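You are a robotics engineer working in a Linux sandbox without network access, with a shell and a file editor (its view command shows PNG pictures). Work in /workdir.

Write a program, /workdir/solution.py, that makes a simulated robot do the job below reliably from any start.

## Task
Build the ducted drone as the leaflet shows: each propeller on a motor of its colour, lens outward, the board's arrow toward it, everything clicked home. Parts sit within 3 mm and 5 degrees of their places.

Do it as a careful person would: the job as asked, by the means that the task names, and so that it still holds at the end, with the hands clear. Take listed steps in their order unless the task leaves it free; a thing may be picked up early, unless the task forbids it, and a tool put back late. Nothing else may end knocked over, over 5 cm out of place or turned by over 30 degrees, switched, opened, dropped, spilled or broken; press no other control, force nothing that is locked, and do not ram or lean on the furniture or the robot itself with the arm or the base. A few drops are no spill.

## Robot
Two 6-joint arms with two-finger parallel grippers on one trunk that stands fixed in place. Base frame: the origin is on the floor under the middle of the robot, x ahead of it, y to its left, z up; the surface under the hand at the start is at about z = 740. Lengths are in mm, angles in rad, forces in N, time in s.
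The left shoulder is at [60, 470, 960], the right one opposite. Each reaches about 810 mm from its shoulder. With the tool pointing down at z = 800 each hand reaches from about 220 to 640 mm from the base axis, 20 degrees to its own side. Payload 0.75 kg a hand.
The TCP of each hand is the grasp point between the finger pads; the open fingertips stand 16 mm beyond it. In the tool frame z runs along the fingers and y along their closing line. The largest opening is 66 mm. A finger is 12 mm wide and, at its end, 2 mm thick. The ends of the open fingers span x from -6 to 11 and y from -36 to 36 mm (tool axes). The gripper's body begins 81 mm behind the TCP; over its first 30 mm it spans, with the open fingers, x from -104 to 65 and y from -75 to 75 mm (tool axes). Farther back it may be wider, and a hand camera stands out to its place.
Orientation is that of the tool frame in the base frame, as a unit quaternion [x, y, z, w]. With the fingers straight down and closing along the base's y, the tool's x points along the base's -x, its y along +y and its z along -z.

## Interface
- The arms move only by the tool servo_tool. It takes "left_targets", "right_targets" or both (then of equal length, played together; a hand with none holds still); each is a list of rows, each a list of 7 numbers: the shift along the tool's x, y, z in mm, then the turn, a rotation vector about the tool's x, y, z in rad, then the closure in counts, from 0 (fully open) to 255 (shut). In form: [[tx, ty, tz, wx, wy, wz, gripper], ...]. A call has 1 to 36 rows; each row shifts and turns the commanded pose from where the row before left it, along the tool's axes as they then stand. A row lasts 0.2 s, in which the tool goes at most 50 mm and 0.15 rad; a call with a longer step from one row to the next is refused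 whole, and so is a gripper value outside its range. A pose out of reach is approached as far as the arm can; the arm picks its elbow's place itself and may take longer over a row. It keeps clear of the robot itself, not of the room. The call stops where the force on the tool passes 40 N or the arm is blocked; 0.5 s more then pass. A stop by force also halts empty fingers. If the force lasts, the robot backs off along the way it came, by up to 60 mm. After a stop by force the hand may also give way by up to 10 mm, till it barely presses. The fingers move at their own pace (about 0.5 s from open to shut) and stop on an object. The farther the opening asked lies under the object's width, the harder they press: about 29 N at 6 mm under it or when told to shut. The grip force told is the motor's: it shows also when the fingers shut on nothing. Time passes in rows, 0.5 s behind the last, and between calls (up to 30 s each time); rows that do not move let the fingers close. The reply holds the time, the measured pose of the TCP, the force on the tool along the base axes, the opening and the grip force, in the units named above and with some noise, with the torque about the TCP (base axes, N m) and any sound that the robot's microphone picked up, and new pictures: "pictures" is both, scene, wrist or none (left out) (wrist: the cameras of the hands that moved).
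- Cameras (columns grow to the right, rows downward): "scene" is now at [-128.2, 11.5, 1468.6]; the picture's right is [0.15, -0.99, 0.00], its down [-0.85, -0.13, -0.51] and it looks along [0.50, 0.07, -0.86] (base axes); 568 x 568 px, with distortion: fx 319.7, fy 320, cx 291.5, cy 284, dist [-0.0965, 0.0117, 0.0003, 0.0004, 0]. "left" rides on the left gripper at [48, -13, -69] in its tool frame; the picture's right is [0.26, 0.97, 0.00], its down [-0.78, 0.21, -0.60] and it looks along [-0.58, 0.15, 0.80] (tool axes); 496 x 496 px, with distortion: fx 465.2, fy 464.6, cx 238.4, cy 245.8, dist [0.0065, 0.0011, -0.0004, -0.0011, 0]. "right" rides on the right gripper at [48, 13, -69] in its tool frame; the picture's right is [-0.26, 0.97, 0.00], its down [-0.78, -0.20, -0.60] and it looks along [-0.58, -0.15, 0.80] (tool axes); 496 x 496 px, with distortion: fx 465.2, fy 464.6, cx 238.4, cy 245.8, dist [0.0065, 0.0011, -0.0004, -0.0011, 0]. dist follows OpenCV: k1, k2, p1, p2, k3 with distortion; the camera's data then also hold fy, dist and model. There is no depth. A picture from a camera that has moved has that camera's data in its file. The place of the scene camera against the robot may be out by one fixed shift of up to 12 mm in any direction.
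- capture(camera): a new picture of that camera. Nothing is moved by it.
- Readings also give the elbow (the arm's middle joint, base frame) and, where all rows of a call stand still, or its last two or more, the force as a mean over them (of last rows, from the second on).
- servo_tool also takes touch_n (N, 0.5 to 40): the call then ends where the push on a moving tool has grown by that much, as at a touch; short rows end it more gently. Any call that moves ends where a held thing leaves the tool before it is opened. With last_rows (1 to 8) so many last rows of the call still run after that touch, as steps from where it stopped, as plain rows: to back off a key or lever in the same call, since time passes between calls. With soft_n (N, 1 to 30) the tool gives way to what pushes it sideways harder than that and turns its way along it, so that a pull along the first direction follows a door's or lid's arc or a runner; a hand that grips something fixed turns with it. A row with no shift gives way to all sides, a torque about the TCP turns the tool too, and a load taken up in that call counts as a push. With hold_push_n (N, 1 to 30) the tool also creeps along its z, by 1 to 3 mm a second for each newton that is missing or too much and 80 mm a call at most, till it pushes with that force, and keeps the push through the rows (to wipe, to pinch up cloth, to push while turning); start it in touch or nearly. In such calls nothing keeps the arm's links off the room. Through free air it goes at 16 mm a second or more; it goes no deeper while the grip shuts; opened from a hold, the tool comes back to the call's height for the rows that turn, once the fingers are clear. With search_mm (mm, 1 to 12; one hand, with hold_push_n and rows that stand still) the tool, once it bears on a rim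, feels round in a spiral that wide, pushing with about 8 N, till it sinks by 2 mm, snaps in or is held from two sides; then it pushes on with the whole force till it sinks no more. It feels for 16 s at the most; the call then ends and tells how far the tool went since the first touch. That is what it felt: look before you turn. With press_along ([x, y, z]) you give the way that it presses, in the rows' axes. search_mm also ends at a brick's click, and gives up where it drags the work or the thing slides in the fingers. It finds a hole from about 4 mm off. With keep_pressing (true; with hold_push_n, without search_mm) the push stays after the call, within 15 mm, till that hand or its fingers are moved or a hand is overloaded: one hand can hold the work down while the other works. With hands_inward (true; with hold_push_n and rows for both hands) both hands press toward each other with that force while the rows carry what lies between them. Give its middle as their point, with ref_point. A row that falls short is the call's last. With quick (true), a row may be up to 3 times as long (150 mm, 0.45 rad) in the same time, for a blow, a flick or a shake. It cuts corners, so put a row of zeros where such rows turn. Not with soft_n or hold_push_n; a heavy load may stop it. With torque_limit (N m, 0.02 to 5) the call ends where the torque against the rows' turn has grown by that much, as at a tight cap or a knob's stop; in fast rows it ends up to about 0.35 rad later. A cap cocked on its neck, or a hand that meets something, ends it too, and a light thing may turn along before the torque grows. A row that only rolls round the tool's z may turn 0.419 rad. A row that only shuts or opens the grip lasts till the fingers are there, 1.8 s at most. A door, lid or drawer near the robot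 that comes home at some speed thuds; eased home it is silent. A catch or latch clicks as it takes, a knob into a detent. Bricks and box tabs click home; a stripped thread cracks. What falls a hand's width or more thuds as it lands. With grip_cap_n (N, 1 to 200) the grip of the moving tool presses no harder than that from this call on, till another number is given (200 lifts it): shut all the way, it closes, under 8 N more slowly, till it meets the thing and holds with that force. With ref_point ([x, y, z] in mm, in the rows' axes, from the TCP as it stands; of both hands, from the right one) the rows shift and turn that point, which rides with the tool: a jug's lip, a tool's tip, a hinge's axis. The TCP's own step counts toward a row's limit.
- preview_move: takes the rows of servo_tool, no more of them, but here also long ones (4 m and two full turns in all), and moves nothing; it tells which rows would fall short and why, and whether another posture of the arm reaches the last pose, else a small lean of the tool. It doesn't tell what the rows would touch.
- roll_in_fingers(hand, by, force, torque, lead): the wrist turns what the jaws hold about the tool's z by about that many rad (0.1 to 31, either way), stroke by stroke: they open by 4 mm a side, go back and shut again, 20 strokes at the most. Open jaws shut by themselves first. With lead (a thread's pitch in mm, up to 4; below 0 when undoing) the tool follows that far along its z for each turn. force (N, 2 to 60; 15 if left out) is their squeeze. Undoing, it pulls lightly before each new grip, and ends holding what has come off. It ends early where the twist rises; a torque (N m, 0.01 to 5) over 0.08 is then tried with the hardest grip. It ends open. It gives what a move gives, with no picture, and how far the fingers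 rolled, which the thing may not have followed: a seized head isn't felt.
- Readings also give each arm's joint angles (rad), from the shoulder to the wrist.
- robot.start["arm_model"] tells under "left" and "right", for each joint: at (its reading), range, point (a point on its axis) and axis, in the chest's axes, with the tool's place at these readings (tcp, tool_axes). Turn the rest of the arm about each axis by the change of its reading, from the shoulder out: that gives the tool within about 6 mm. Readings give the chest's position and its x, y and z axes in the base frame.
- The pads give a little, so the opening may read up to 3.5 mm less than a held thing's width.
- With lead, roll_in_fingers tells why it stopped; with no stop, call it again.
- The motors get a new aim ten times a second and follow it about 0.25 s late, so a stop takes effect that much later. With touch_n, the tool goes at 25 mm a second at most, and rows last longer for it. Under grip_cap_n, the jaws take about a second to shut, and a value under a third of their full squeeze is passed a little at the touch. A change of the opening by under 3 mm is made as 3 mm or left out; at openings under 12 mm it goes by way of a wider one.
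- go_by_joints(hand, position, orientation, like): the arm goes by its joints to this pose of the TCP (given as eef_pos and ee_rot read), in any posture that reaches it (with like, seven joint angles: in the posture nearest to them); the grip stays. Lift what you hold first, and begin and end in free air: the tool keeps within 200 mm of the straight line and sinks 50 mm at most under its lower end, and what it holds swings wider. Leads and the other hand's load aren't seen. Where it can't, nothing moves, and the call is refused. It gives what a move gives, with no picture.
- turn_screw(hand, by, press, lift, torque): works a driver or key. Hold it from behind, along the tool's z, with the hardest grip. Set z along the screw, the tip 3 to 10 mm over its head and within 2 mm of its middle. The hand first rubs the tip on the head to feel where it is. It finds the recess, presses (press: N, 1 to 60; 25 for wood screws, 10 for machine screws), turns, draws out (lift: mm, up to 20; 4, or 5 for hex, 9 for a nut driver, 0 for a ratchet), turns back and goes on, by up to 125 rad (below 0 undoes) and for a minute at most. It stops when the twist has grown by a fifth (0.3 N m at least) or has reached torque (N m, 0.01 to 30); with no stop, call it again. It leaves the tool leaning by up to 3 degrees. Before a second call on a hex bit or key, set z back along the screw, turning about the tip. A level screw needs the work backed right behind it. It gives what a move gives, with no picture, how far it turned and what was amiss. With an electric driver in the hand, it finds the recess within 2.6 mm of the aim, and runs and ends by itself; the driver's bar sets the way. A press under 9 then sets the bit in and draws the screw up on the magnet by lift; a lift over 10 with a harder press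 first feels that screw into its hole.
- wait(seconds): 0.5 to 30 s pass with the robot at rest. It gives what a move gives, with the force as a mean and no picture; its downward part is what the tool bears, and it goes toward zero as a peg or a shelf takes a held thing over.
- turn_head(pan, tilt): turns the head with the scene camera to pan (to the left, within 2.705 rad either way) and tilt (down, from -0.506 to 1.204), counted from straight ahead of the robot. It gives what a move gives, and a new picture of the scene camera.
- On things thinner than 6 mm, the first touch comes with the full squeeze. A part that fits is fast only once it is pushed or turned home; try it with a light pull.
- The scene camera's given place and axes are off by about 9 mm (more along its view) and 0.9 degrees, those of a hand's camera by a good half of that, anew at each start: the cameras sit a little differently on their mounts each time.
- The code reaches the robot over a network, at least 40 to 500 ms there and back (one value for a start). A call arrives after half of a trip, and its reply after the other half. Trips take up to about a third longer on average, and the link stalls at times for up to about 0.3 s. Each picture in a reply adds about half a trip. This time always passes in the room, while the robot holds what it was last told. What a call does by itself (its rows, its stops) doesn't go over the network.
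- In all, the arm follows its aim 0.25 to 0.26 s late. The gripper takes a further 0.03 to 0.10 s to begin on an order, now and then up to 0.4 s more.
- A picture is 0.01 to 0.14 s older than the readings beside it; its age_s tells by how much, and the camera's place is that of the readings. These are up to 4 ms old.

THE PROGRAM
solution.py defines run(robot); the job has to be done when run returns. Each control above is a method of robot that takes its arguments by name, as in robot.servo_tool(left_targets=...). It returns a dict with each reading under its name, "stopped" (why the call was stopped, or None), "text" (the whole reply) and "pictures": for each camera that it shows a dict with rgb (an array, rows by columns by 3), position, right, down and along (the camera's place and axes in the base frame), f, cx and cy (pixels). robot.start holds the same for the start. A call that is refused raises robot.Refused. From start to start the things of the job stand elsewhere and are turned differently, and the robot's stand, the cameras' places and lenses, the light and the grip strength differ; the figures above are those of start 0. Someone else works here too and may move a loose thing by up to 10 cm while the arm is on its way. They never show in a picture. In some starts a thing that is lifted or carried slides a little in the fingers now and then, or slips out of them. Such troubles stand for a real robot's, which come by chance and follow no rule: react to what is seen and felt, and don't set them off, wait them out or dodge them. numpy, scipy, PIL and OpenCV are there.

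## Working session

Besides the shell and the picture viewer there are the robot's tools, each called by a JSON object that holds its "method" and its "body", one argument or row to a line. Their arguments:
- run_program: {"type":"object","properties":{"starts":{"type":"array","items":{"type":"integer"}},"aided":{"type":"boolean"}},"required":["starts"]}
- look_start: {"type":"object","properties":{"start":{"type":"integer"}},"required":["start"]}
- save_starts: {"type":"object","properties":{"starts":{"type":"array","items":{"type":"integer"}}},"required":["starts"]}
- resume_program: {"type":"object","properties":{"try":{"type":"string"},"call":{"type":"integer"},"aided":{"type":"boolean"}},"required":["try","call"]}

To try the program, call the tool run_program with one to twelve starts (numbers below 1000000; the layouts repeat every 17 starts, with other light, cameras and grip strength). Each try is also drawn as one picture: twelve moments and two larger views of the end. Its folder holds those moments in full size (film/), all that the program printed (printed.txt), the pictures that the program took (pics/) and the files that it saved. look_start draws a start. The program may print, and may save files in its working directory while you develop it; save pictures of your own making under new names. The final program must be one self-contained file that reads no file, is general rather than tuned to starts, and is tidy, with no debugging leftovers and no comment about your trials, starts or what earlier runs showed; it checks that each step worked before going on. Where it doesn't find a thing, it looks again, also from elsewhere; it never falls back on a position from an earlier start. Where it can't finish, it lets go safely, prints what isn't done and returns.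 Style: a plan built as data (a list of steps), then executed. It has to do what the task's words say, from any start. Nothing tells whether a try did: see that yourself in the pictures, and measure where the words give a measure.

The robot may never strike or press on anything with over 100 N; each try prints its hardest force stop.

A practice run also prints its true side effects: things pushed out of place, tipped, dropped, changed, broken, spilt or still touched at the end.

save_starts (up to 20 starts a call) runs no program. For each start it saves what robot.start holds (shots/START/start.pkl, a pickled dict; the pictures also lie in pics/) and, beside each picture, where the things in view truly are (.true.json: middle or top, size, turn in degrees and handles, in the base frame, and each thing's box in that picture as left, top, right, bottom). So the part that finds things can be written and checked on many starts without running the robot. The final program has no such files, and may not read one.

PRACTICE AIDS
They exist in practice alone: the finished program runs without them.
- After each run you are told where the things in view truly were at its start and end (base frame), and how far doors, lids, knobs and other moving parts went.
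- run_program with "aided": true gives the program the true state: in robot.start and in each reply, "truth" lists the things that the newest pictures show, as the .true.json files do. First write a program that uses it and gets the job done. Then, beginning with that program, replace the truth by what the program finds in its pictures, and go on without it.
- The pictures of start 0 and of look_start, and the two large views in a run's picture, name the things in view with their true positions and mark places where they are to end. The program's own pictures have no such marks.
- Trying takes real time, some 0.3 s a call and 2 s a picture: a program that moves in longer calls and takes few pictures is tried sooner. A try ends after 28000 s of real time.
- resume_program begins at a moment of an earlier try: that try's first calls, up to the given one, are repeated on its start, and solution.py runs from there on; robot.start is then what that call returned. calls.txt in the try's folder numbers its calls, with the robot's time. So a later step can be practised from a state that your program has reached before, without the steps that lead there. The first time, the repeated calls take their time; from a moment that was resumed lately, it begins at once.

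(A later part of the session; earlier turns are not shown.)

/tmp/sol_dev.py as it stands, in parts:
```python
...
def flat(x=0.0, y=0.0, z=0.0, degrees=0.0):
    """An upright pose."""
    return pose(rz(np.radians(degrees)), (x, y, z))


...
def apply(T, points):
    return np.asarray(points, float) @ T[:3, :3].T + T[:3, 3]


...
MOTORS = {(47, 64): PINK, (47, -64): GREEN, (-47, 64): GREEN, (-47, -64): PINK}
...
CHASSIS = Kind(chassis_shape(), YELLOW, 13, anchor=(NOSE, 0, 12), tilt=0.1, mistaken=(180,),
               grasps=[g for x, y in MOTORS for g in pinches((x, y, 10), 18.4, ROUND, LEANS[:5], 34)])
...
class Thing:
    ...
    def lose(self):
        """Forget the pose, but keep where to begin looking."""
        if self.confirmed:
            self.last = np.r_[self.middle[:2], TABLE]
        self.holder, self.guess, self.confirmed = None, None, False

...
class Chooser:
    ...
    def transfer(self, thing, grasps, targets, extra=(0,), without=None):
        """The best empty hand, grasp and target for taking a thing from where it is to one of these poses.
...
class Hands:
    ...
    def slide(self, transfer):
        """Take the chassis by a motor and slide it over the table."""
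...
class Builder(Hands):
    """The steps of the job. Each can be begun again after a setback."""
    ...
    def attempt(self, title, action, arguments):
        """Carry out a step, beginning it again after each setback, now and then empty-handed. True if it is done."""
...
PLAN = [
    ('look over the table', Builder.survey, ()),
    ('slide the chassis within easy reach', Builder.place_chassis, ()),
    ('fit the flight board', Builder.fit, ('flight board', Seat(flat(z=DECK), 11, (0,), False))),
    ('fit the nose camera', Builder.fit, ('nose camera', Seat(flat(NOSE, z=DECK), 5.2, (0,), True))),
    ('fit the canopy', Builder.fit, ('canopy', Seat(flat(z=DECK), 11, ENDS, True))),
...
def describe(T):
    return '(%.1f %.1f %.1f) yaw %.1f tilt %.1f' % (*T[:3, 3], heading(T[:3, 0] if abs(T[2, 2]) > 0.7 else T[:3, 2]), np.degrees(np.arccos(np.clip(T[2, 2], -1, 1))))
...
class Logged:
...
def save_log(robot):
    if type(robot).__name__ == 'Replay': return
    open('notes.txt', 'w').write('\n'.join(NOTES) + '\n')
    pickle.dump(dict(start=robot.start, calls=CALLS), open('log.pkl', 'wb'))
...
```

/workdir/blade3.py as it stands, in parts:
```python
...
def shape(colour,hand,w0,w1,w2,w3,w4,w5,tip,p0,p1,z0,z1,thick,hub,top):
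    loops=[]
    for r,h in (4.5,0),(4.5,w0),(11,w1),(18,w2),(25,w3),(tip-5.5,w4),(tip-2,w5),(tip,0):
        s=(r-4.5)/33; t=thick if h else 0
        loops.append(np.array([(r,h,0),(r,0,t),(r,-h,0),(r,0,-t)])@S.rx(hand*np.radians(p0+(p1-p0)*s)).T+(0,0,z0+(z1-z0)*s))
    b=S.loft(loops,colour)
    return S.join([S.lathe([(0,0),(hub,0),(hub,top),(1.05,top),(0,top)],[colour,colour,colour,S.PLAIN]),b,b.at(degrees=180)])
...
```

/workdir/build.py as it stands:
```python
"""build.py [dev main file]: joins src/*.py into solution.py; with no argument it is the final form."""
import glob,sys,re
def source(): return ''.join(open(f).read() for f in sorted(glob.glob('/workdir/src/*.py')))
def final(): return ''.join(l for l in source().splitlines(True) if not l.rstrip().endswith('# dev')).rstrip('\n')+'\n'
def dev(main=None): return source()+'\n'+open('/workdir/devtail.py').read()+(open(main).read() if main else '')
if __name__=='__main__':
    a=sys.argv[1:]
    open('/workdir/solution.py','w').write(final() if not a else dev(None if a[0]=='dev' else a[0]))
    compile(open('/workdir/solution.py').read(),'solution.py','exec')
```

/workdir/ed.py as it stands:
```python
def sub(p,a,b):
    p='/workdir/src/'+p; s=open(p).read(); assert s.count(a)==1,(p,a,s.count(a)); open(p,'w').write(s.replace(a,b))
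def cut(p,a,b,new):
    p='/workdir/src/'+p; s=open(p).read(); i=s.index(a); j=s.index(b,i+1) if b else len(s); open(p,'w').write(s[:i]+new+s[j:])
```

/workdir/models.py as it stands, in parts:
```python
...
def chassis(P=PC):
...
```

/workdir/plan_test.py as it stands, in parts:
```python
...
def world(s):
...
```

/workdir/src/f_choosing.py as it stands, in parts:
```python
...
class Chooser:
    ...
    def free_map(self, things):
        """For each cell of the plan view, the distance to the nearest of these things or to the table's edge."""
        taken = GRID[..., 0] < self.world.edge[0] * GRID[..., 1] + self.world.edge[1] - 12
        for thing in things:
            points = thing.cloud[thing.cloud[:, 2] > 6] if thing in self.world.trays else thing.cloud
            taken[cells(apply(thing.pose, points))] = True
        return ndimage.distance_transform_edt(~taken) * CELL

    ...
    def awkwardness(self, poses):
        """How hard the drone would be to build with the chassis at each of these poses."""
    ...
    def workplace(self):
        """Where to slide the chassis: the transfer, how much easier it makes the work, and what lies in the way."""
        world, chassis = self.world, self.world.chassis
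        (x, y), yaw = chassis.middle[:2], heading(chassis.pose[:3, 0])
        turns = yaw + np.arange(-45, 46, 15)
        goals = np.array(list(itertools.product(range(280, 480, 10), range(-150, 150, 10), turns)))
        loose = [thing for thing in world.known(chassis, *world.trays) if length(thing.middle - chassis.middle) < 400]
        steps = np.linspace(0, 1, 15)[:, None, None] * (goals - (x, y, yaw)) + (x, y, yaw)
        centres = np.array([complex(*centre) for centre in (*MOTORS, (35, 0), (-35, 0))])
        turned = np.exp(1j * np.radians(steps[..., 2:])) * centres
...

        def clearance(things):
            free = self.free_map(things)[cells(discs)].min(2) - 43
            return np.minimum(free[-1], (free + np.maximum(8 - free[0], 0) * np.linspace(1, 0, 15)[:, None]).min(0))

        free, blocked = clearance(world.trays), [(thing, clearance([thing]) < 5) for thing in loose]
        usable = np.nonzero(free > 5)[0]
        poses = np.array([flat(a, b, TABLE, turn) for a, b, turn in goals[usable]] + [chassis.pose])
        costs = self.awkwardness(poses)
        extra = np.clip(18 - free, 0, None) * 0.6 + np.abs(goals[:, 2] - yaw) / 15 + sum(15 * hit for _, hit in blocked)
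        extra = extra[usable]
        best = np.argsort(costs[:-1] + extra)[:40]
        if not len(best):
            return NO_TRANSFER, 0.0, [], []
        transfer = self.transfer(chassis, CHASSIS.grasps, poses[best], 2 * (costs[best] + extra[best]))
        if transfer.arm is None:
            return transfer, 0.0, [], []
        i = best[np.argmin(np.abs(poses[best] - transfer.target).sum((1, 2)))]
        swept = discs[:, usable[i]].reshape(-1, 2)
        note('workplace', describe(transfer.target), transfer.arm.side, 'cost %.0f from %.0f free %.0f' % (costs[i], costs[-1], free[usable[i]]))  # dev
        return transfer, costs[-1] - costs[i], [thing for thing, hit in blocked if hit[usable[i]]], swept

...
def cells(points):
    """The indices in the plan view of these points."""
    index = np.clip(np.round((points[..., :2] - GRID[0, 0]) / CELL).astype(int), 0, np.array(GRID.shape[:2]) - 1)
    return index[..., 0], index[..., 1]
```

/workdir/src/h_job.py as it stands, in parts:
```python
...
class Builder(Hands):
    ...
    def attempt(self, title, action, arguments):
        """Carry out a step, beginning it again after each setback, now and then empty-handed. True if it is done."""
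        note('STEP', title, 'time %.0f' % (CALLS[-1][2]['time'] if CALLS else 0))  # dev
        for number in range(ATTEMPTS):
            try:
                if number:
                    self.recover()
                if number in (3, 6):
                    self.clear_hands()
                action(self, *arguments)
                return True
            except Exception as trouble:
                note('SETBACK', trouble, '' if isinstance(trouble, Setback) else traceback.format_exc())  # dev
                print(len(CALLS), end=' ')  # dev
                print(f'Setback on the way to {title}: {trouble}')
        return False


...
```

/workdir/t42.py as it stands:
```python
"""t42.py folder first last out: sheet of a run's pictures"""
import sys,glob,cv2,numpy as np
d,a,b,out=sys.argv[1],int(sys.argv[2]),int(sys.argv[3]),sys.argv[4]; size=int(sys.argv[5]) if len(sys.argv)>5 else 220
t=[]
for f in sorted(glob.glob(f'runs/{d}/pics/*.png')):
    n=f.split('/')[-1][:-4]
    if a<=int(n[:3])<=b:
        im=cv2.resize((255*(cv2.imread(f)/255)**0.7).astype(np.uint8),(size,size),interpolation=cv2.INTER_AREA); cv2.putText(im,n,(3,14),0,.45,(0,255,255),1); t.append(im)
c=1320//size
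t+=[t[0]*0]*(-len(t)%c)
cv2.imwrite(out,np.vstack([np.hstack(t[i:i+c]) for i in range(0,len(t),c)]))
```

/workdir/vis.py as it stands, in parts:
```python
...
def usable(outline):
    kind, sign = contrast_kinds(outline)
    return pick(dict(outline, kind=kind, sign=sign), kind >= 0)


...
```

View /workdir/v/a.png

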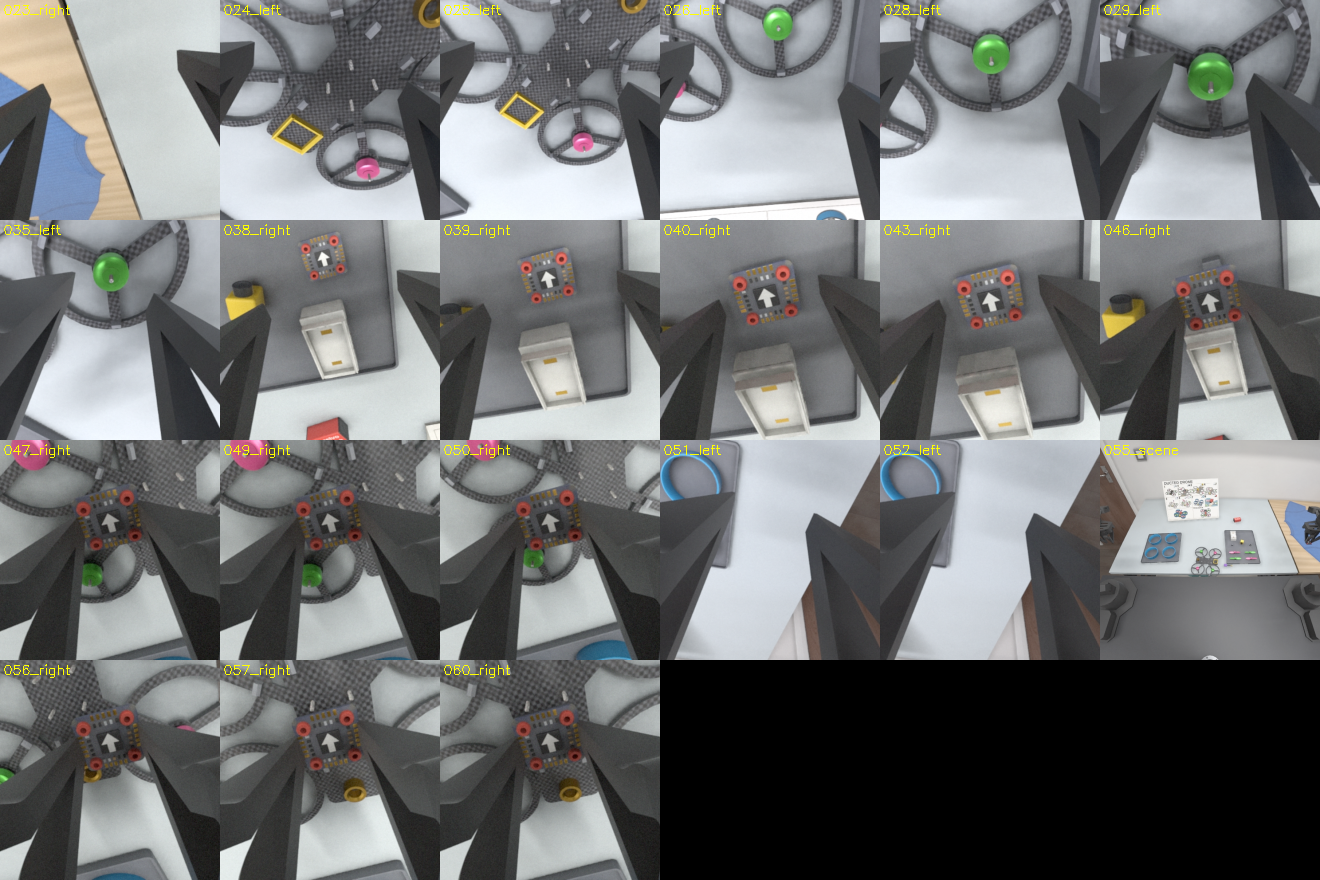

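View /workdir/v/b.png

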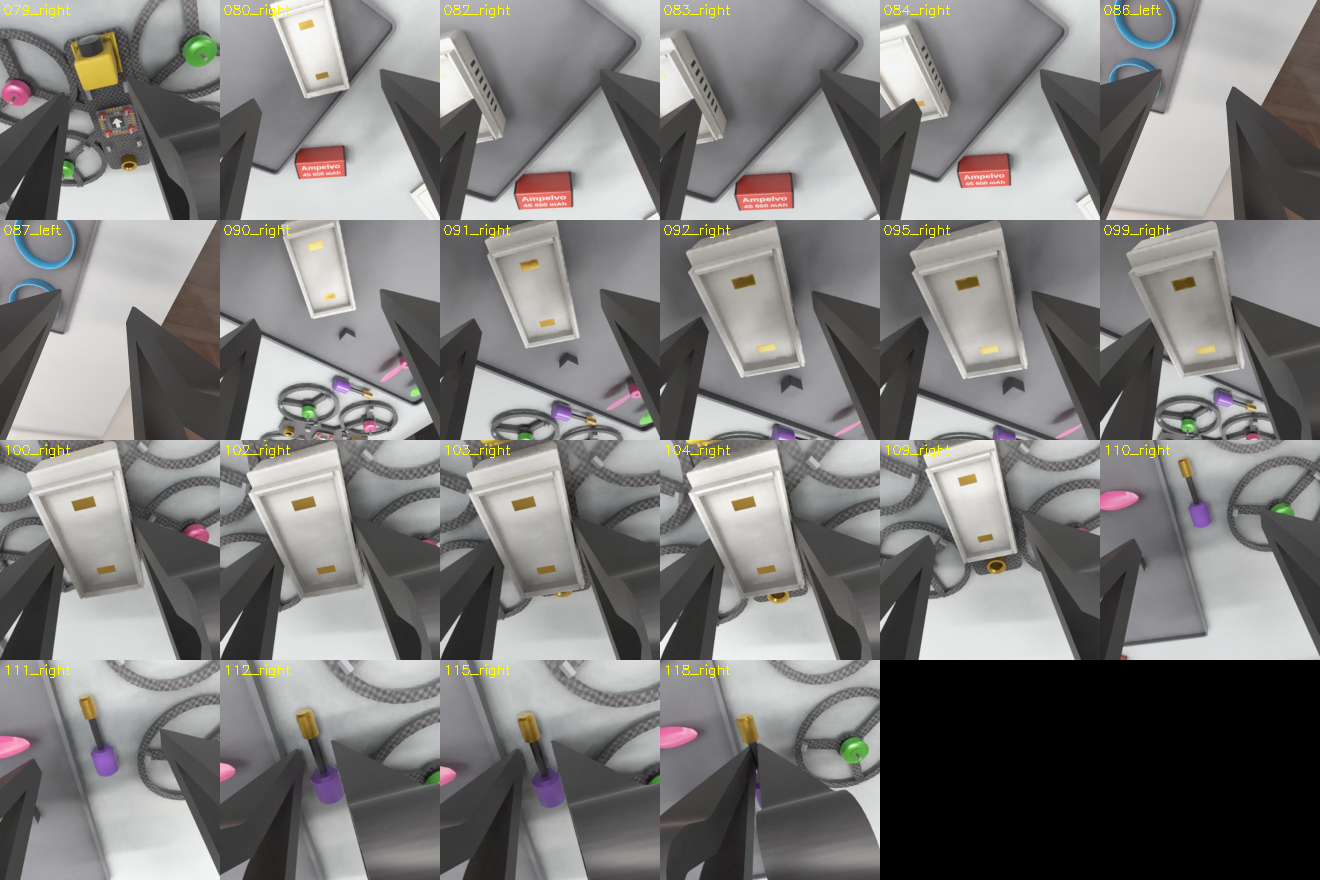

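View /workdir/v/c.png

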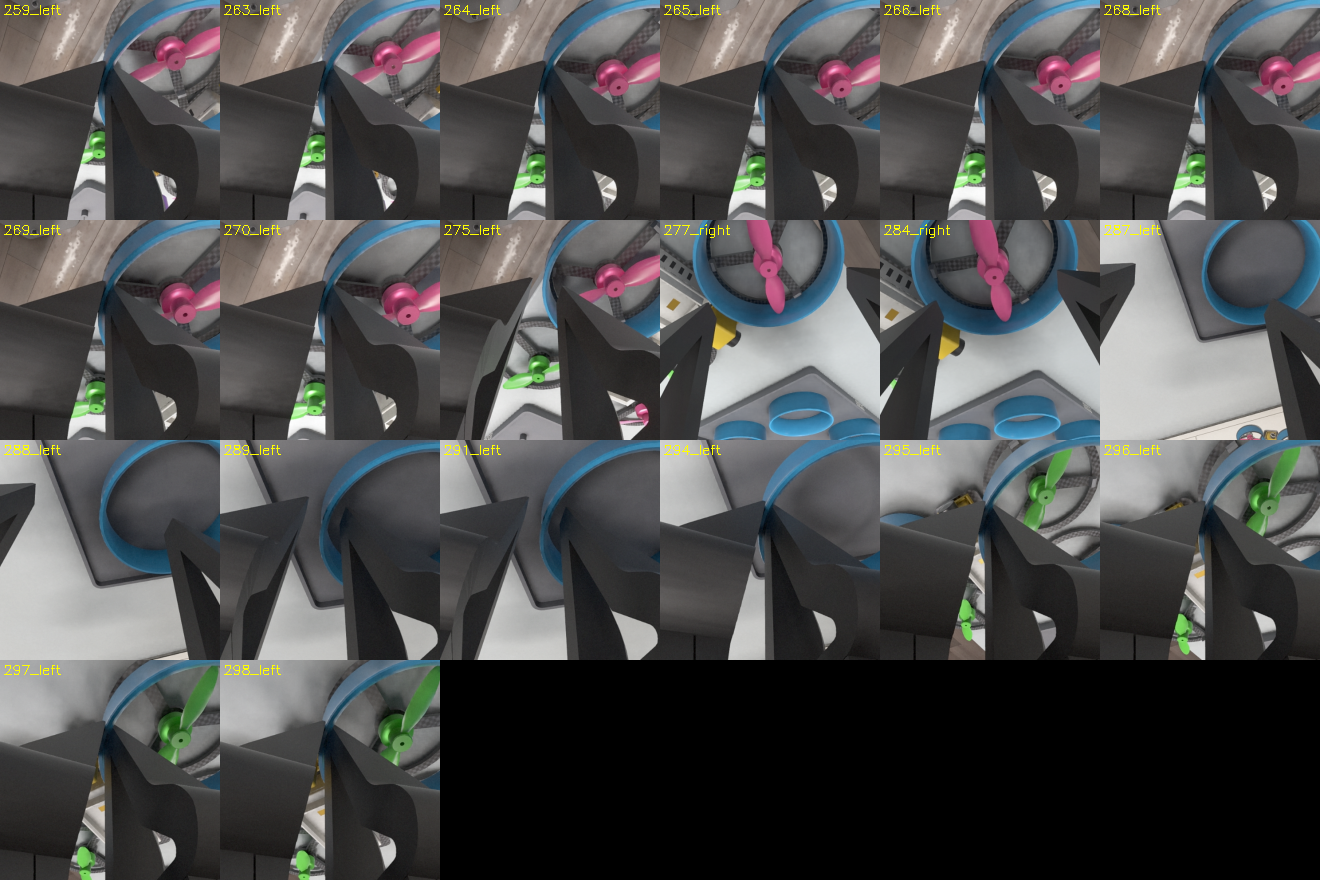

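```bash
cd /workdir && python t42.py 035_start177 299 345 v/c.png && python - <<'EOF'
import cv2,glob,numpy as np
a=cv2.imread('/workdir/runs/035_start166/pics/055_scene.png'); f=sorted(glob.glob('/workdir/runs/035_start166/film/*.png'))[-1]; b=cv2.imread(f); print(a.shape,b.shape)
b=cv2.resize(b,a.shape[1::-1])
cv2.imwrite('/workdir/v/a.png',np.hstack([cv2.resize(i[220:380,190:370],None,fx=3.6,fy=3.6,interpolation=cv2.INTER_CUBIC) for i in (a,b)]))
EOF
sed -n 275,325p runs/035_start177/calls.txt | tr '\n' ';'
```

```text
(568, 568, 3) (400, 640, 3)
275 694.8 s servo_tool;276 696.8 s servo_tool;277 698.9 s servo_tool;278 700.2 s servo_tool;279 701.2 s servo_tool;280 702.5 s servo_tool;281 704.1 s servo_tool;282 705.0 s go_by_joints;283 708.1 s servo_tool;284 711.0 s servo_tool;285 713.2 s servo_tool;286 714.9 s servo_tool;287 716.5 s servo_tool;288 717.4 s servo_tool;289 718.8 s servo_tool;290 720.9 s servo_tool;291 727.5 s servo_tool;292 729.5 s servo_tool;293 731.9 s servo_tool;294 733.3 s servo_tool;295 734.1 s servo_tool;296 735.7 s servo_tool;297 737.5 s servo_tool;298 739.4 s servo_tool;299 745.8 s servo_tool;300 748.0 s servo_tool;301 753.5 s servo_tool;302 755.2 s servo_tool;303 756.7 s servo_tool;304 758.2 s servo_tool;305 759.1 s servo_tool;306 761.0 s servo_tool;307 763.1 s servo_tool;308 765.0 s servo_tool;309 765.9 s servo_tool;310 767.3 s servo_tool;311 769.4 s servo_tool;312 774.8 s servo_tool;313 779.9 s servo_tool;314 784.1 s servo_tool;315 786.6 s servo_tool;316 788.2 s servo_tool;317 789.9 s servo_tool;318 790.7 s servo_tool;319 792.2 s servo_tool;320 794.2 s servo_tool;321 803.1 s servo_tool;322 807.3 s servo_tool;323 809.4 s servo_tool;324 811.8 s servo_tool;325 813.3 s servo_tool;
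```

View /workdir/v/c.png

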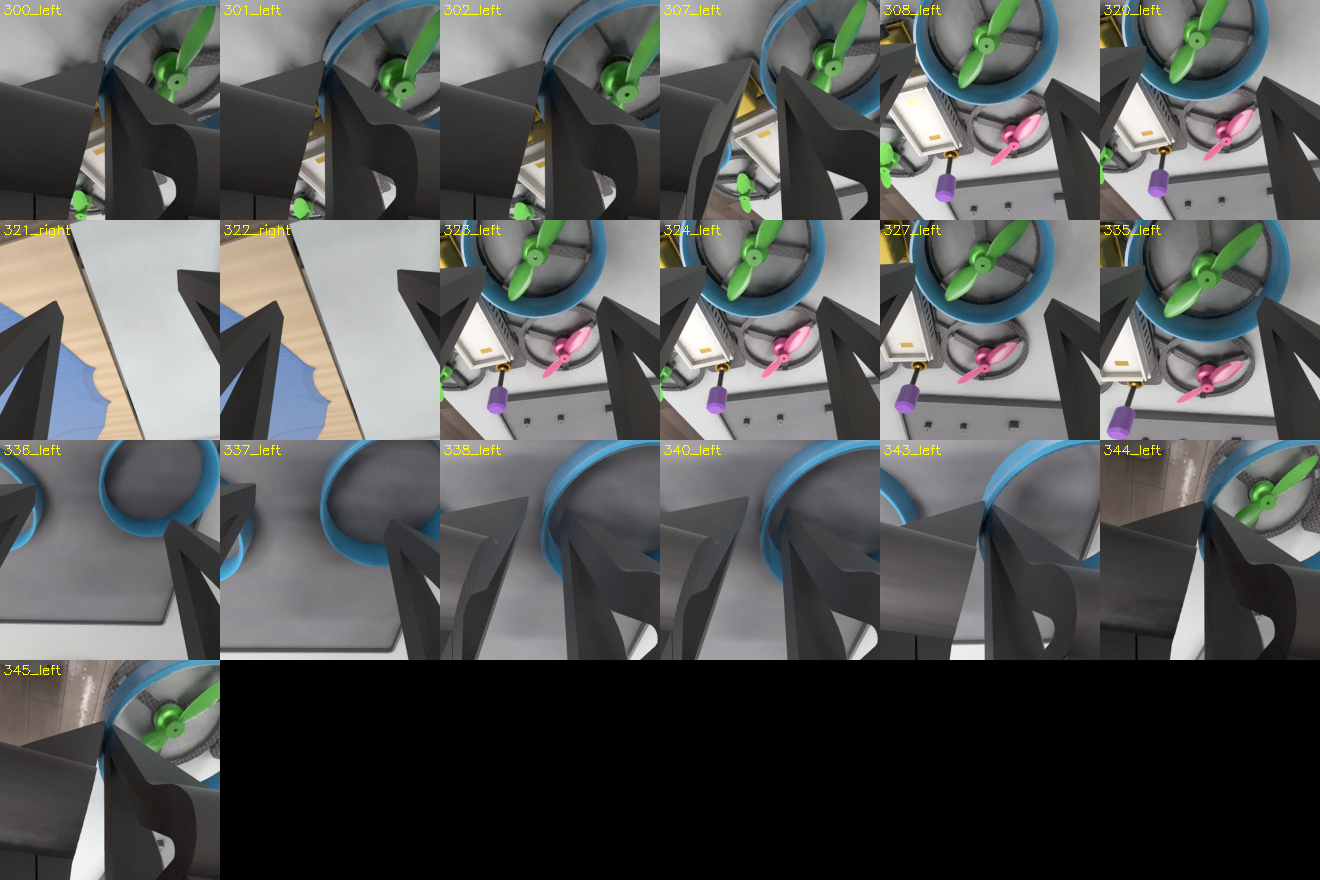

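View /workdir/v/a.png

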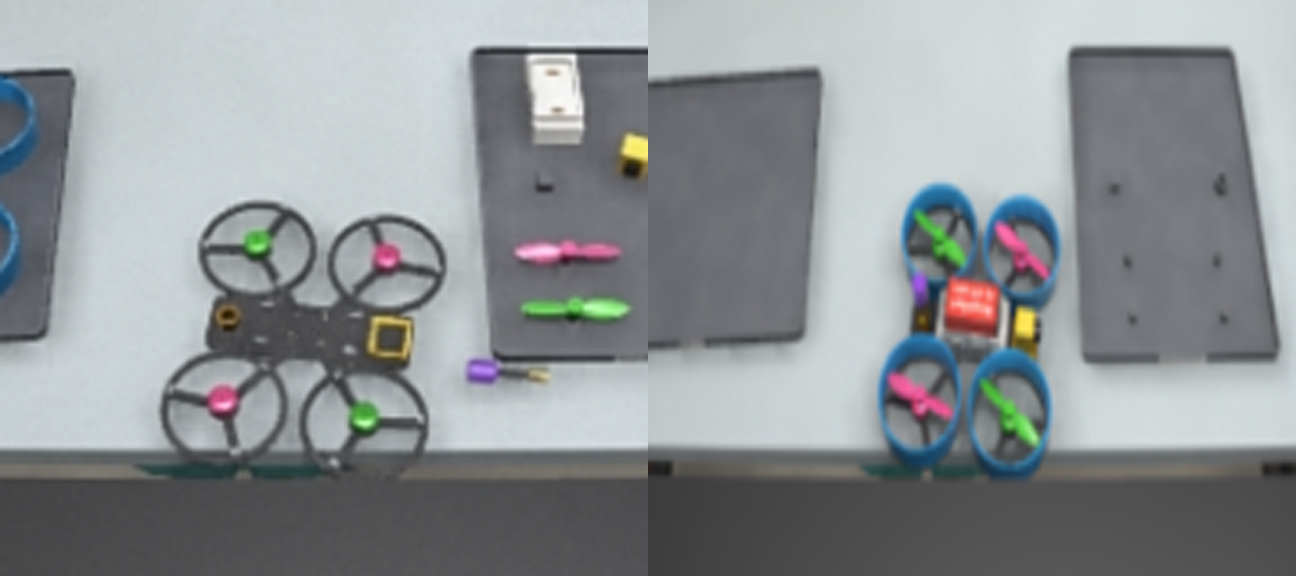

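```bash
cd /workdir && for d in runs/02[6-9]_* runs/03*; do if grep -q "chassis is not where" $d/printed.txt; then echo "$d: $(grep 'chassis is not where' $d/printed.txt | sed 's/Setback on the way to //; s/: the chassis.*//' | tr '\n' '|')"; [ -f $d/notes.txt ] && grep -E "workplace|STATE chassis" $d/notes.txt | cut -c1-120; fi; done; ls -d runs/02[6-9]_* runs/03* | wc -l; cat replay.py | head -60; cat rp.py; cat m_graft.py | head -40; cat mk.sh
```

```text
runs/026_start79: 39 slide the chassis within easy reach|
 13 workplace (390.0 -10.0 740.0) yaw -174.3 tilt 0.0 right cost 25 from 855 free 12
 43 workplace (390.0 -40.0 740.0) yaw -173.9 tilt 0.0 left cost 38 from 946 free 7
runs/026_start83: 189 fit green propeller 2|197 fit green propeller 2|208 fit green propeller 2|216 fit green propeller 2|225 fit green propeller 2|233 fit green propeller 2|241 fit green propeller 2|249 fit green propeller 2|
 10 workplace (350.0 10.0 740.0) yaw 72.9 tilt 0.0 left cost 14 from 338 free 20
195 workplace (350.0 10.0 740.0) yaw 71.2 tilt 0.0 left cost 14 from 14 free 20
203 workplace (350.0 10.0 740.0) yaw 71.2 tilt 0.0 left cost 14 from 14 free 20
214 workplace (350.0 10.0 740.0) yaw 71.2 tilt 0.0 left cost 14 from 14 free 20
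222 workplace (350.0 10.0 740.0) yaw 71.2 tilt 0.0 left cost 14 from 14 free 20
231 workplace (350.0 10.0 740.0) yaw 71.4 tilt 0.0 left cost 14 from 14 free 20
239 workplace (350.0 10.0 740.0) yaw 71.4 tilt 0.0 left cost 14 from 14 free 17
247 workplace (350.0 10.0 740.0) yaw 71.5 tilt 0.0 left cost 14 from 14 free 20
runs/027_start94: 237 fit duct 1|
 11 workplace (360.0 10.0 740.0) yaw -164.2 tilt 0.0 left cost 14 from 685 free 17
runs/027_start98: 14 slide the chassis within easy reach|41 fit the flight board|
 11 workplace (360.0 30.0 740.0) yaw -101.6 tilt 0.0 left cost 17 from 659 free 14
 18 workplace (360.0 30.0 740.0) yaw -100.9 tilt 0.0 left cost 17 from 570 free 14
 47 workplace (360.0 30.0 740.0) yaw -101.9 tilt 0.0 left cost 17 from 15 free 8
runs/028_start100: 14 slide the chassis within easy reach|
 11 workplace (360.0 0.0 740.0) yaw 42.8 tilt 0.0 left cost 14 from 335 free 17
 18 workplace (360.0 0.0 740.0) yaw 44.1 tilt 0.0 left cost 14 from 167 free 17
359 STATE chassis [357.53   2.23 753.72]
runs/028_start105: 250 fit duct 2|
  9 workplace (380.0 0.0 740.0) yaw -84.8 tilt 0.0 left cost 15 from 901 free 17
665 STATE chassis [ 362.84 -572.96  753.5 ]
runs/028_start106: 12 slide the chassis within easy reach|
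 10 workplace (370.0 0.0 740.0) yaw -93.7 tilt 0.0 right cost 11 from 445 free 17
 16 workplace (370.0 0.0 740.0) yaw -92.6 tilt 0.0 right cost 11 from 132 free 14
346 STATE chassis [369.26  -2.21 753.84]
runs/030_start115: 15 slide the chassis within easy reach|
 12 workplace (360.0 10.0 740.0) yaw -103.6 tilt 0.0 left cost 11 from 710 free 12
 19 workplace (360.0 10.0 740.0) yaw -103.1 tilt 0.0 left cost 11 from 1247 free 12
354 STATE chassis [358.8   13.38 754.22]
runs/031_start122: 70 fit the nose camera|88 fit the nose camera|106 fit the nose camera|
  9 workplace (400.0 0.0 740.0) yaw -84.5 tilt 0.0 left cost 26 from 906 free 7
 38 workplace (400.0 0.0 740.0) yaw -84.1 tilt 0.0 left cost 26 from 51 free 7
 76 workplace (410.0 0.0 740.0) yaw -83.6 tilt 0.0 left cost 32 from 50 free 14
 94 workplace (410.0 -10.0 740.0) yaw -67.7 tilt 0.0 left cost 28 from 50 free 7
432 STATE chassis [425.72   1.61 753.99]
runs/031_start126: 34 fit the flight board|41 fit the flight board|
 13 workplace (390.0 -10.0 740.0) yaw 88.2 tilt 0.0 left cost 27 from 246 free 10
 40 workplace (390.0 -10.0 740.0) yaw 89.2 tilt 0.0 left cost 27 from 26 free 8
 45 workplace (390.0 -10.0 740.0) yaw 87.9 tilt 0.0 left cost 27 from 124 free 10
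 57 workplace (390.0 -10.0 740.0) yaw 87.9 tilt 0.0 right cost 27 from 124 free 10
235 STATE chassis [388.33 -11.31 753.65]
runs/032_start126: 330 fit duct 4|353 fit duct 4|372 fit duct 4|
 12 workplace (390.0 10.0 740.0) yaw 89.6 tilt 0.0 left cost 33 from 738 free 10
336 workplace (390.0 -10.0 740.0) yaw 89.9 tilt 0.0 right cost 27 from 31 free 7
359 workplace (390.0 -10.0 740.0) yaw 90.1 tilt 0.0 right cost 27 from 31 free 7
459 STATE chassis [384.83   8.66 753.35]
runs/032_start79: 13 slide the chassis within easy reach|
 12 workplace (390.0 10.0 740.0) yaw -173.7 tilt 0.0 right cost 30 from 745 free 10
 17 workplace (390.0 -10.0 740.0) yaw -172.0 tilt 0.0 left cost 24 from 814 free 7
389 STATE chassis [388.34 -11.37 753.91]
runs/033_start151: 18 slide the chassis within easy reach|
 17 workplace (370.0 0.0 740.0) yaw 86.5 tilt 0.0 right cost 19 from 378 free 17
 22 workplace (370.0 0.0 740.0) yaw 27.2 tilt 0.0 left cost 15 from 358 free 14
375 STATE chassis [368.02   2.79 753.66]
runs/035_start166: slide the chassis within easy reach|fit the flight board|
109
import glob,pickle,sys,types,cv2,numpy as np,build
def module(main=None):
    m=types.ModuleType('sol'); sys.modules['sol']=m; open('/tmp/sol_dev.py','w').write(build.dev(main)); exec(compile(build.dev(main),'/tmp/sol_dev.py','exec'),m.__dict__); return m
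def folder(name): 
    f=glob.glob('runs/%s'%name) or glob.glob('runs/%s*'%name); assert len(f)==1,f; return f[0]
class Done(BaseException): pass
class Replay:
    replay=True
    class Refused(Exception): pass
    def __init__(s,name,stop=None):
        s.dir=folder(name); D=pickle.load(open(s.dir+'/log.pkl','rb')); s.start,s.calls,s.i,s.stop=D['start'],D['calls'],0,stop
        files=sorted(f for f in glob.glob(s.dir+'/pics/*.png')); n=sum(len(c[2]['pictures']) for c in s.calls if isinstance(c[2],dict)); s.files={}; it=iter(files[len(files)-n:])
        for i,c in enumerate(s.calls):
            if isinstance(c[2],dict):
                for k in sorted(c[2]['pictures']): s.files[i,k]=next(it); assert k in s.files[i,k]
    def reply(s,i):
        rep=s.calls[i][2]
        if isinstance(rep,str): raise s.Refused(rep)
        return dict(rep,pictures={k:dict(p,rgb=cv2.imread(s.files[i,k])[:,:,::-1].copy()) for k,p in rep['pictures'].items()})
    def __getattr__(s,name):
        def call(**kw):
            if s.i>=len(s.calls) or s.i==s.stop: raise Done()
            n,k,rep=s.calls[s.i]
            if n!=name or set(k)!=set(kw) or k.get('pictures')!=kw.get('pictures'): print('replay diverges at call',s.i+1,n,name); raise Done()
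            s.i+=1; return s.reply(s.i-1)
        return call
def drawn(entries,scale=2,crop=True):
    out=[]
    for n,name,tag,o,off,share in entries:
        p=o.picture; c=(o.pixels.min(0)+o.pixels.max(0))/2; h=int(np.clip(np.ptp(o.pixels,axis=0).max()*0.62+8,30,p.size[0]//2)) if crop else p.size[0]//2
        x0,y0=np.clip((c-h).astype(int),0,p.size-2*h); k=600/(2*h)
        img=cv2.resize(np.clip(255*(p.rgb[y0:y0+2*h,x0:x0+2*h]/255)**0.75,0,255).astype(np.uint8),(600,600),interpolation=cv2.INTER_CUBIC)
        P=lambda q: tuple(np.round(((q-(x0,y0)+0.5)*k-0.5)*16).astype(int))
        for q,nr,f in zip(o.pixels,o.normals,off):
            if np.isfinite(f): cv2.line(img,P(q),P(q+f*nr),(255,255,0),1,cv2.LINE_AA,4)
            cv2.circle(img,P(q),24,(0,255,255) if np.isfinite(f) else (255,0,0),-1,cv2.LINE_AA,4)
        cv2.putText(img,'%d %s %.2f'%(n,name,share),(4,24),0,0.9,(255,255,0),2); out.append(img)
    return out
def sheet(ims,cols=4,size=380,labels=None,out='v/m.png'):
    import dev; dev.sheet(ims,out,cols,size,labels)
"""Replays a run with the code that it ran (or the current one) and keeps the beliefs at chosen calls."""
import replay,sys,types,numpy as np,cv2
def load(name,own=True):
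    if not own: return replay.module('/tmp/main_dev.py')
    f=replay.folder(name)+'/solution.py'; m=types.ModuleType('sol'); sys.modules['sol']=m; exec(compile(open(f).read(),f,'exec'),m.__dict__); return m
def upto(name,call,own=True,draw=False,hook=None):
    S=load(name,own); S.OPT['draw']=draw; R=replay.Replay(name,call)
    if hook:
        reply=R.reply
        def wrapped(i): hook(S,i); return reply(i)
        R.reply=wrapped
    try: S.run(R)
    except replay.Done: pass
    return S,S.OPT['b']
def overlay(S,eye,meshes,centre=None,half=80,size=600,marks=(),cam=None,pic=None):
    p=pic or eye.picture; view=S.inv(eye.camera if cam is None else cam)
    c=p.size/2 if centre is None else p.project(S.apply(view,centre)); half=int(half); x0,y0=np.clip((c-half).astype(int),0,p.size-2*half); k=size/(2*half)
    img=cv2.resize(np.clip(255*(p.rgb[y0:y0+2*half,x0:x0+2*half]/255)**0.65,0,255).astype(np.uint8),(size,size),interpolation=cv2.INTER_CUBIC)
    P=lambda q: tuple(np.round(((q-(x0,y0)+0.5)*k-0.5)*16).astype(int))
    for m in meshes:
        m=m.moved(view); front=(m.heights<0)[m.sides]
        sharp=(m.normals[m.sides[:,0]]*m.normals[m.sides[:,1]]).sum(1)<0.6
        for a,b in m.points[m.edges[(front[:,0]!=front[:,1])|(front.all(1)&sharp)]]:
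            if min(a[2],b[2])>10: cv2.line(img,P(p.project(a)),P(p.project(b)),(0,255,255),1,cv2.LINE_AA,4)
    for q in marks: cv2.circle(img,P(p.project(S.apply(view,q))),32,(255,0,0),-1,cv2.LINE_AA,4)
    return img
# continues an old run from a call with the present skills (dev only)
def run(robot):
    import os
    here = os.getcwd(); sys.path.insert(0, '/workdir'); os.chdir('/workdir')
    import rp
    S, b = rp.upto(GRAFT[0], GRAFT[1])
    os.chdir(here)
    S.contextlib, S.spatial = contextlib, spatial
    exec(open('/workdir/src/g_skills.py').read() + open('/workdir/src/h_job.py').read(), S.__dict__)
    S.Thing.distance = Thing.distance
    b.__class__ = S.Builder
    R = S.Logged(robot)
    for eye in b.world.head, b.world.left, b.world.right: eye.robot = R
    S.OPT['base'] = 0
    exec(GRAFT[3], S.__dict__, dict(b=b))
    steps = [s for s in S.PLAN if any(k in s[0] for k in GRAFT[2])]
    while steps and b.attempt(*steps[0]): steps.pop(0)
    b.attempt('clear the hands', S.Builder.clear_hands, ())
    print('left', [s[0] for s in steps])
    open('notes.txt', 'w').write('\n'.join(S.NOTES) + '\n')
#!/bin/bash
# mk.sh "step words,comma separated"
(cat m_full.py; echo "STEPS = '$1'.split(',')") > /tmp/main_dev.py && python build.py /tmp/main_dev.py
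```

```bash
cd /workdir && cat > e1.py <<'EOF'
from ed import *
sub('f_choosing.py', '''        """Where to slide the chassis: the transfer, how much easier it makes the work, and what lies in the way."""''',
'''        """Where to slide the chassis: the transfer, what it gains, what lies in the way and the points swept.

        The gain is in ease of reach, and in getting the motors away from the table's edge, where pressing would tip it.
        """''')
sub('f_choosing.py', '''        costs = self.awkwardness(poses)
''', '''        costs = self.awkwardness(poses)
        costs[-1] += 4 * max(42 - self.free_map([])[cells(discs[0, 0])].min(), 0)
''')
sub('f_choosing.py', '''free[usable[i]]))  # dev''', '''free[usable[i]]), 'now', describe(chassis.pose), 'brink', float(self.free_map([])[cells(discs[0, 0])].min()))  # dev''')
EOF
python e1.py && awk 'length>120 && !/# dev$/ {print FILENAME": "FNR}' src/*.py; ./mk.sh "" && grep -n -A6 "def workplace" solution.py
```

```text
1644:    def workplace(self):
1645-        """Where to slide the chassis: the transfer, what it gains, what lies in the way and the points swept.
1646-
1647-        The gain is in ease of reach, and in getting the motors away from the table's edge, where pressing would tip it.
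1648-        """
1649-        world, chassis = self.world, self.world.chassis
1650-        (x, y), yaw = chassis.middle[:2], heading(chassis.pose[:3, 0])
```

{"method": "run_program", "body": {
  "starts": [166]
}}

```text
start 166: the program ran to its end; ended at 904 s after 366 calls; force stops 1, the hardest at 40 N; side effects: none; picture: runs/036_start166/film.png
truly, at the start (base frame, mm): ducted drone chassis middle [532.0, 47.0, 753.0], turned 16.0 degrees; flight board middle [454.0, -150.0, 756.0], turned -90.0 degrees; duct middle [378.0, 394.0, 757.0], turned -87.0 degrees; small green propeller middle [338.0, -160.0, 758.0], turned -90.0 degrees; duct middle [496.0, 400.0, 757.0], turned -87.0 degrees; small pink propeller middle [386.0, -160.0, 758.0], turned -90.0 degrees; duct middle [384.0, 276.0, 757.0], turned -87.0 degrees; small pink propeller middle [338.0, -264.0, 758.0], turned -90.0 degrees; duct middle [502.0, 282.0, 757.0], turned -87.0 degrees; small green propeller middle [386.0, -264.0, 758.0], turned -90.0 degrees; nose camera middle [468.0, -219.0, 758.0], turned -110.0 degrees; tail antenna middle [293.0, -111.0, 748.0], turned 175.0 degrees; canopy middle [534.0, -164.0, 758.0], turned -90.0 degrees; clip-in battery middle [713.0, -215.0, 752.0], turned 16.0 degrees; small parts tray middle [450.0, -212.0, 749.0], turned -90.0 degrees; duct tray middle [440.0, 338.0, 745.0], turned -87.0 degrees
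truly, at the end (base frame, mm): ducted drone chassis middle [335.0, 23.0, 753.0], turned 1.0 degrees; duct middle [398.0, 72.0, 759.0], turned 154.0 degrees; small green propeller middle [398.0, 72.0, 764.0], turned -118.0 degrees; duct middle [400.0, -22.0, 759.0], turned 137.0 degrees; small pink propeller middle [400.0, -22.0, 764.0], turned -135.0 degrees; duct middle [270.0, 69.0, 759.0], turned -26.0 degrees; small pink propeller middle [270.0, 69.0, 764.0], turned -120.0 degrees; duct middle [272.0, -25.0, 759.0], turned 155.0 degrees; small green propeller middle [272.0, -25.0, 764.0], turned -118.0 degrees; nose camera middle [337.0, -37.0, 760.0], turned 1.0 degrees; tail antenna middle [334.0, 79.0, 775.0], turned 129.0 degrees; canopy middle [335.0, 23.0, 760.0], turned 1.0 degrees; clip-in battery middle [335.0, 23.0, 778.0], turned 1.0 degrees; duct tray middle [440.0, 338.0, 745.0], turned -87.0 degrees; small parts tray middle [450.0, -213.0, 749.0], turned -90.0 degrees
323 Setback on the way to fit duct 4: the duct 4 did not click
The drone is built.
```

```bash
cd /workdir; grep -nE "workplace|STATE chassis|stopped|MISTRUST|ASTRAY" runs/036_start166/notes.txt | cut -c1-220; awk '$1>=8 && $1<=22' runs/036_start166/notes.txt | grep -E "chassis|grip" | cut -c1-190 | head -30; head -30 runs/035_start166/calls.txt | tr '\n' ';'; echo; head -30 runs/036_start166/calls.txt | tr '\n' ';'
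```

```text
117: 11 workplace (340.0 20.0 740.0) yaw -88.5 tilt 0.0 left cost 10 from 699 free 14 now (538.5 45.6 740.2) yaw -73.5 tilt 0.0 brink 247.50
616:320 TEXT stopped in row 5 (right hand): the force on the tool passed its limit at 40 N (the readings are from after the stop); the commanded pose is now the measured one
634:339 ASTRAY right
676:366 STATE chassis [340.48  21.04 754.  ]
  8    track right chassis share 0.95 hits 18 odd 0.0 blur 4/1 [ 0.   -0.06  0.05  0.17  0.05 -0.04] (538.9 45.0 740.1) yaw -73.7 tilt 0.0
  9    track right chassis share 0.94 hits 58 odd 1.5 blur 4/1 [-0.19  0.08  0.19  0.97 -1.04 -0.76] (537.1 44.2 740.3) yaw -73.7 tilt 0.2
 11 STEP slide the chassis within easy reach time 44
 13    track left chassis share 0.91 hits 817 odd 3.2 blur 58/63 [ 1.34 -0.13  4.86 -1.07 -3.97 -3.21] (533.6 47.9 740.4) yaw -77.5 tilt 3.1
 14    track left chassis share 0.91 hits 811 odd 0.9 blur 3/1 [ 0.02  0.06  0.13 -0.54  0.39 -0.06] (539.6 43.7 740.4) yaw -73.8 tilt 0.1
 15    track left chassis share 0.86 hits 516 odd 0.7 blur 4/1 [ 0.   -0.01  0.02 -0.44 -0.14 -0.02] (539.7 43.6 740.1) yaw -73.8 tilt 0.0
 19    track left chassis share 0.86 hits 502 odd 0.1 blur 3/1 [ 0.01 -0.04  0.01 -0.09  0.07  0.02] (540.0 43.8 740.2) yaw -73.8 tilt 0.0
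 20 grip chassis gap 17.40 off [-0.09  0.01  0.14 -0.97 -0.02 -1.65]
1 2.3 s go_by_joints;2 4.8 s go_by_joints;3 6.0 s turn_head;4 13.6 s servo_tool;5 17.0 s servo_tool;6 21.0 s servo_tool;7 25.3 s servo_tool;8 30.9 s servo_tool;9 34.5 s servo_tool;10 38.7 s servo_tool;11 42.9 s servo_tool;12 48.2 s servo_tool;13 53.0 s servo_tool;14 69.5 s servo_tool;15 85.5 s servo_tool;16 86.8 s servo_tool;17 87.6 s servo_tool;18 89.8 s servo_tool;19 121.4 s servo_tool;20 123.5 s servo_tool;21 125.7 s servo_tool;22 127.3 s servo_tool;23 131.3 s servo_tool;24 132.1 s servo_tool;25 133.5 s servo_tool;26 135.5 s servo_tool;27 142.1 s servo_tool;28 146.5 s servo_tool;29 148.5 s servo_tool;30 150.9 s servo_tool;
1 2.2 s go_by_joints;2 4.8 s go_by_joints;3 5.9 s turn_head;4 13.7 s servo_tool;5 17.2 s servo_tool;6 21.1 s servo_tool;7 25.7 s servo_tool;8 31.4 s servo_tool;9 35.0 s servo_tool;10 39.3 s servo_tool;11 43.5 s servo_tool;12 48.9 s servo_tool;13 53.7 s servo_tool;14 61.4 s servo_tool;15 64.2 s servo_tool;16 65.8 s servo_tool;17 67.0 s servo_tool;18 68.2 s servo_tool;19 69.0 s servo_tool;20 70.8 s servo_tool;21 75.8 s servo_tool;22 76.6 s servo_tool;23 78.0 s servo_tool;24 80.0 s servo_tool;25 89.9 s servo_tool;26 94.3 s servo_tool;27 96.4 s servo_tool;28 98.5 s servo_tool;29 99.8 s servo_tool;30 100.7 s servo_tool;
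```

```bash
cd /workdir && cat m_full.py && cat > m_edge.py <<'EOF'
def run(robot):
    R = Logged(robot); b = Builder(R); OPT['b'] = b
    try:
        for step in PLAN[:2]: b.attempt(*step)
        c, w = b.world.chassis, b.world
        motors = apply(c.pose, [(*m, 0) for m in MOTORS]); room = (motors[:, 0] - w.edge[0] * motors[:, 1] - w.edge[1]).min()
        print('placed', describe(c.pose), 'motor to edge %.0f' % room)
        b.slide(b.chooser.transfer(c, CHASSIS.grasps, [flat(14 - room) @ c.pose]))
        print('pushed out', describe(c.pose)); c.lose()
        print(b.attempt(*PLAN[2]), 'then', describe(c.pose))
        b.attempt('clear the hands', Builder.clear_hands, ())
    finally:
        save_log(robot)
EOF
python build.py m_edge.py
```

```text
_run = run
def run(robot):
    if STEPS != ['']: PLAN[:] = [s for s in PLAN if any(k in s[0] for k in STEPS)]
    try: _run(Logged(robot))
    except Exception: traceback.print_exc()
    state_note(); save_log(robot)
```

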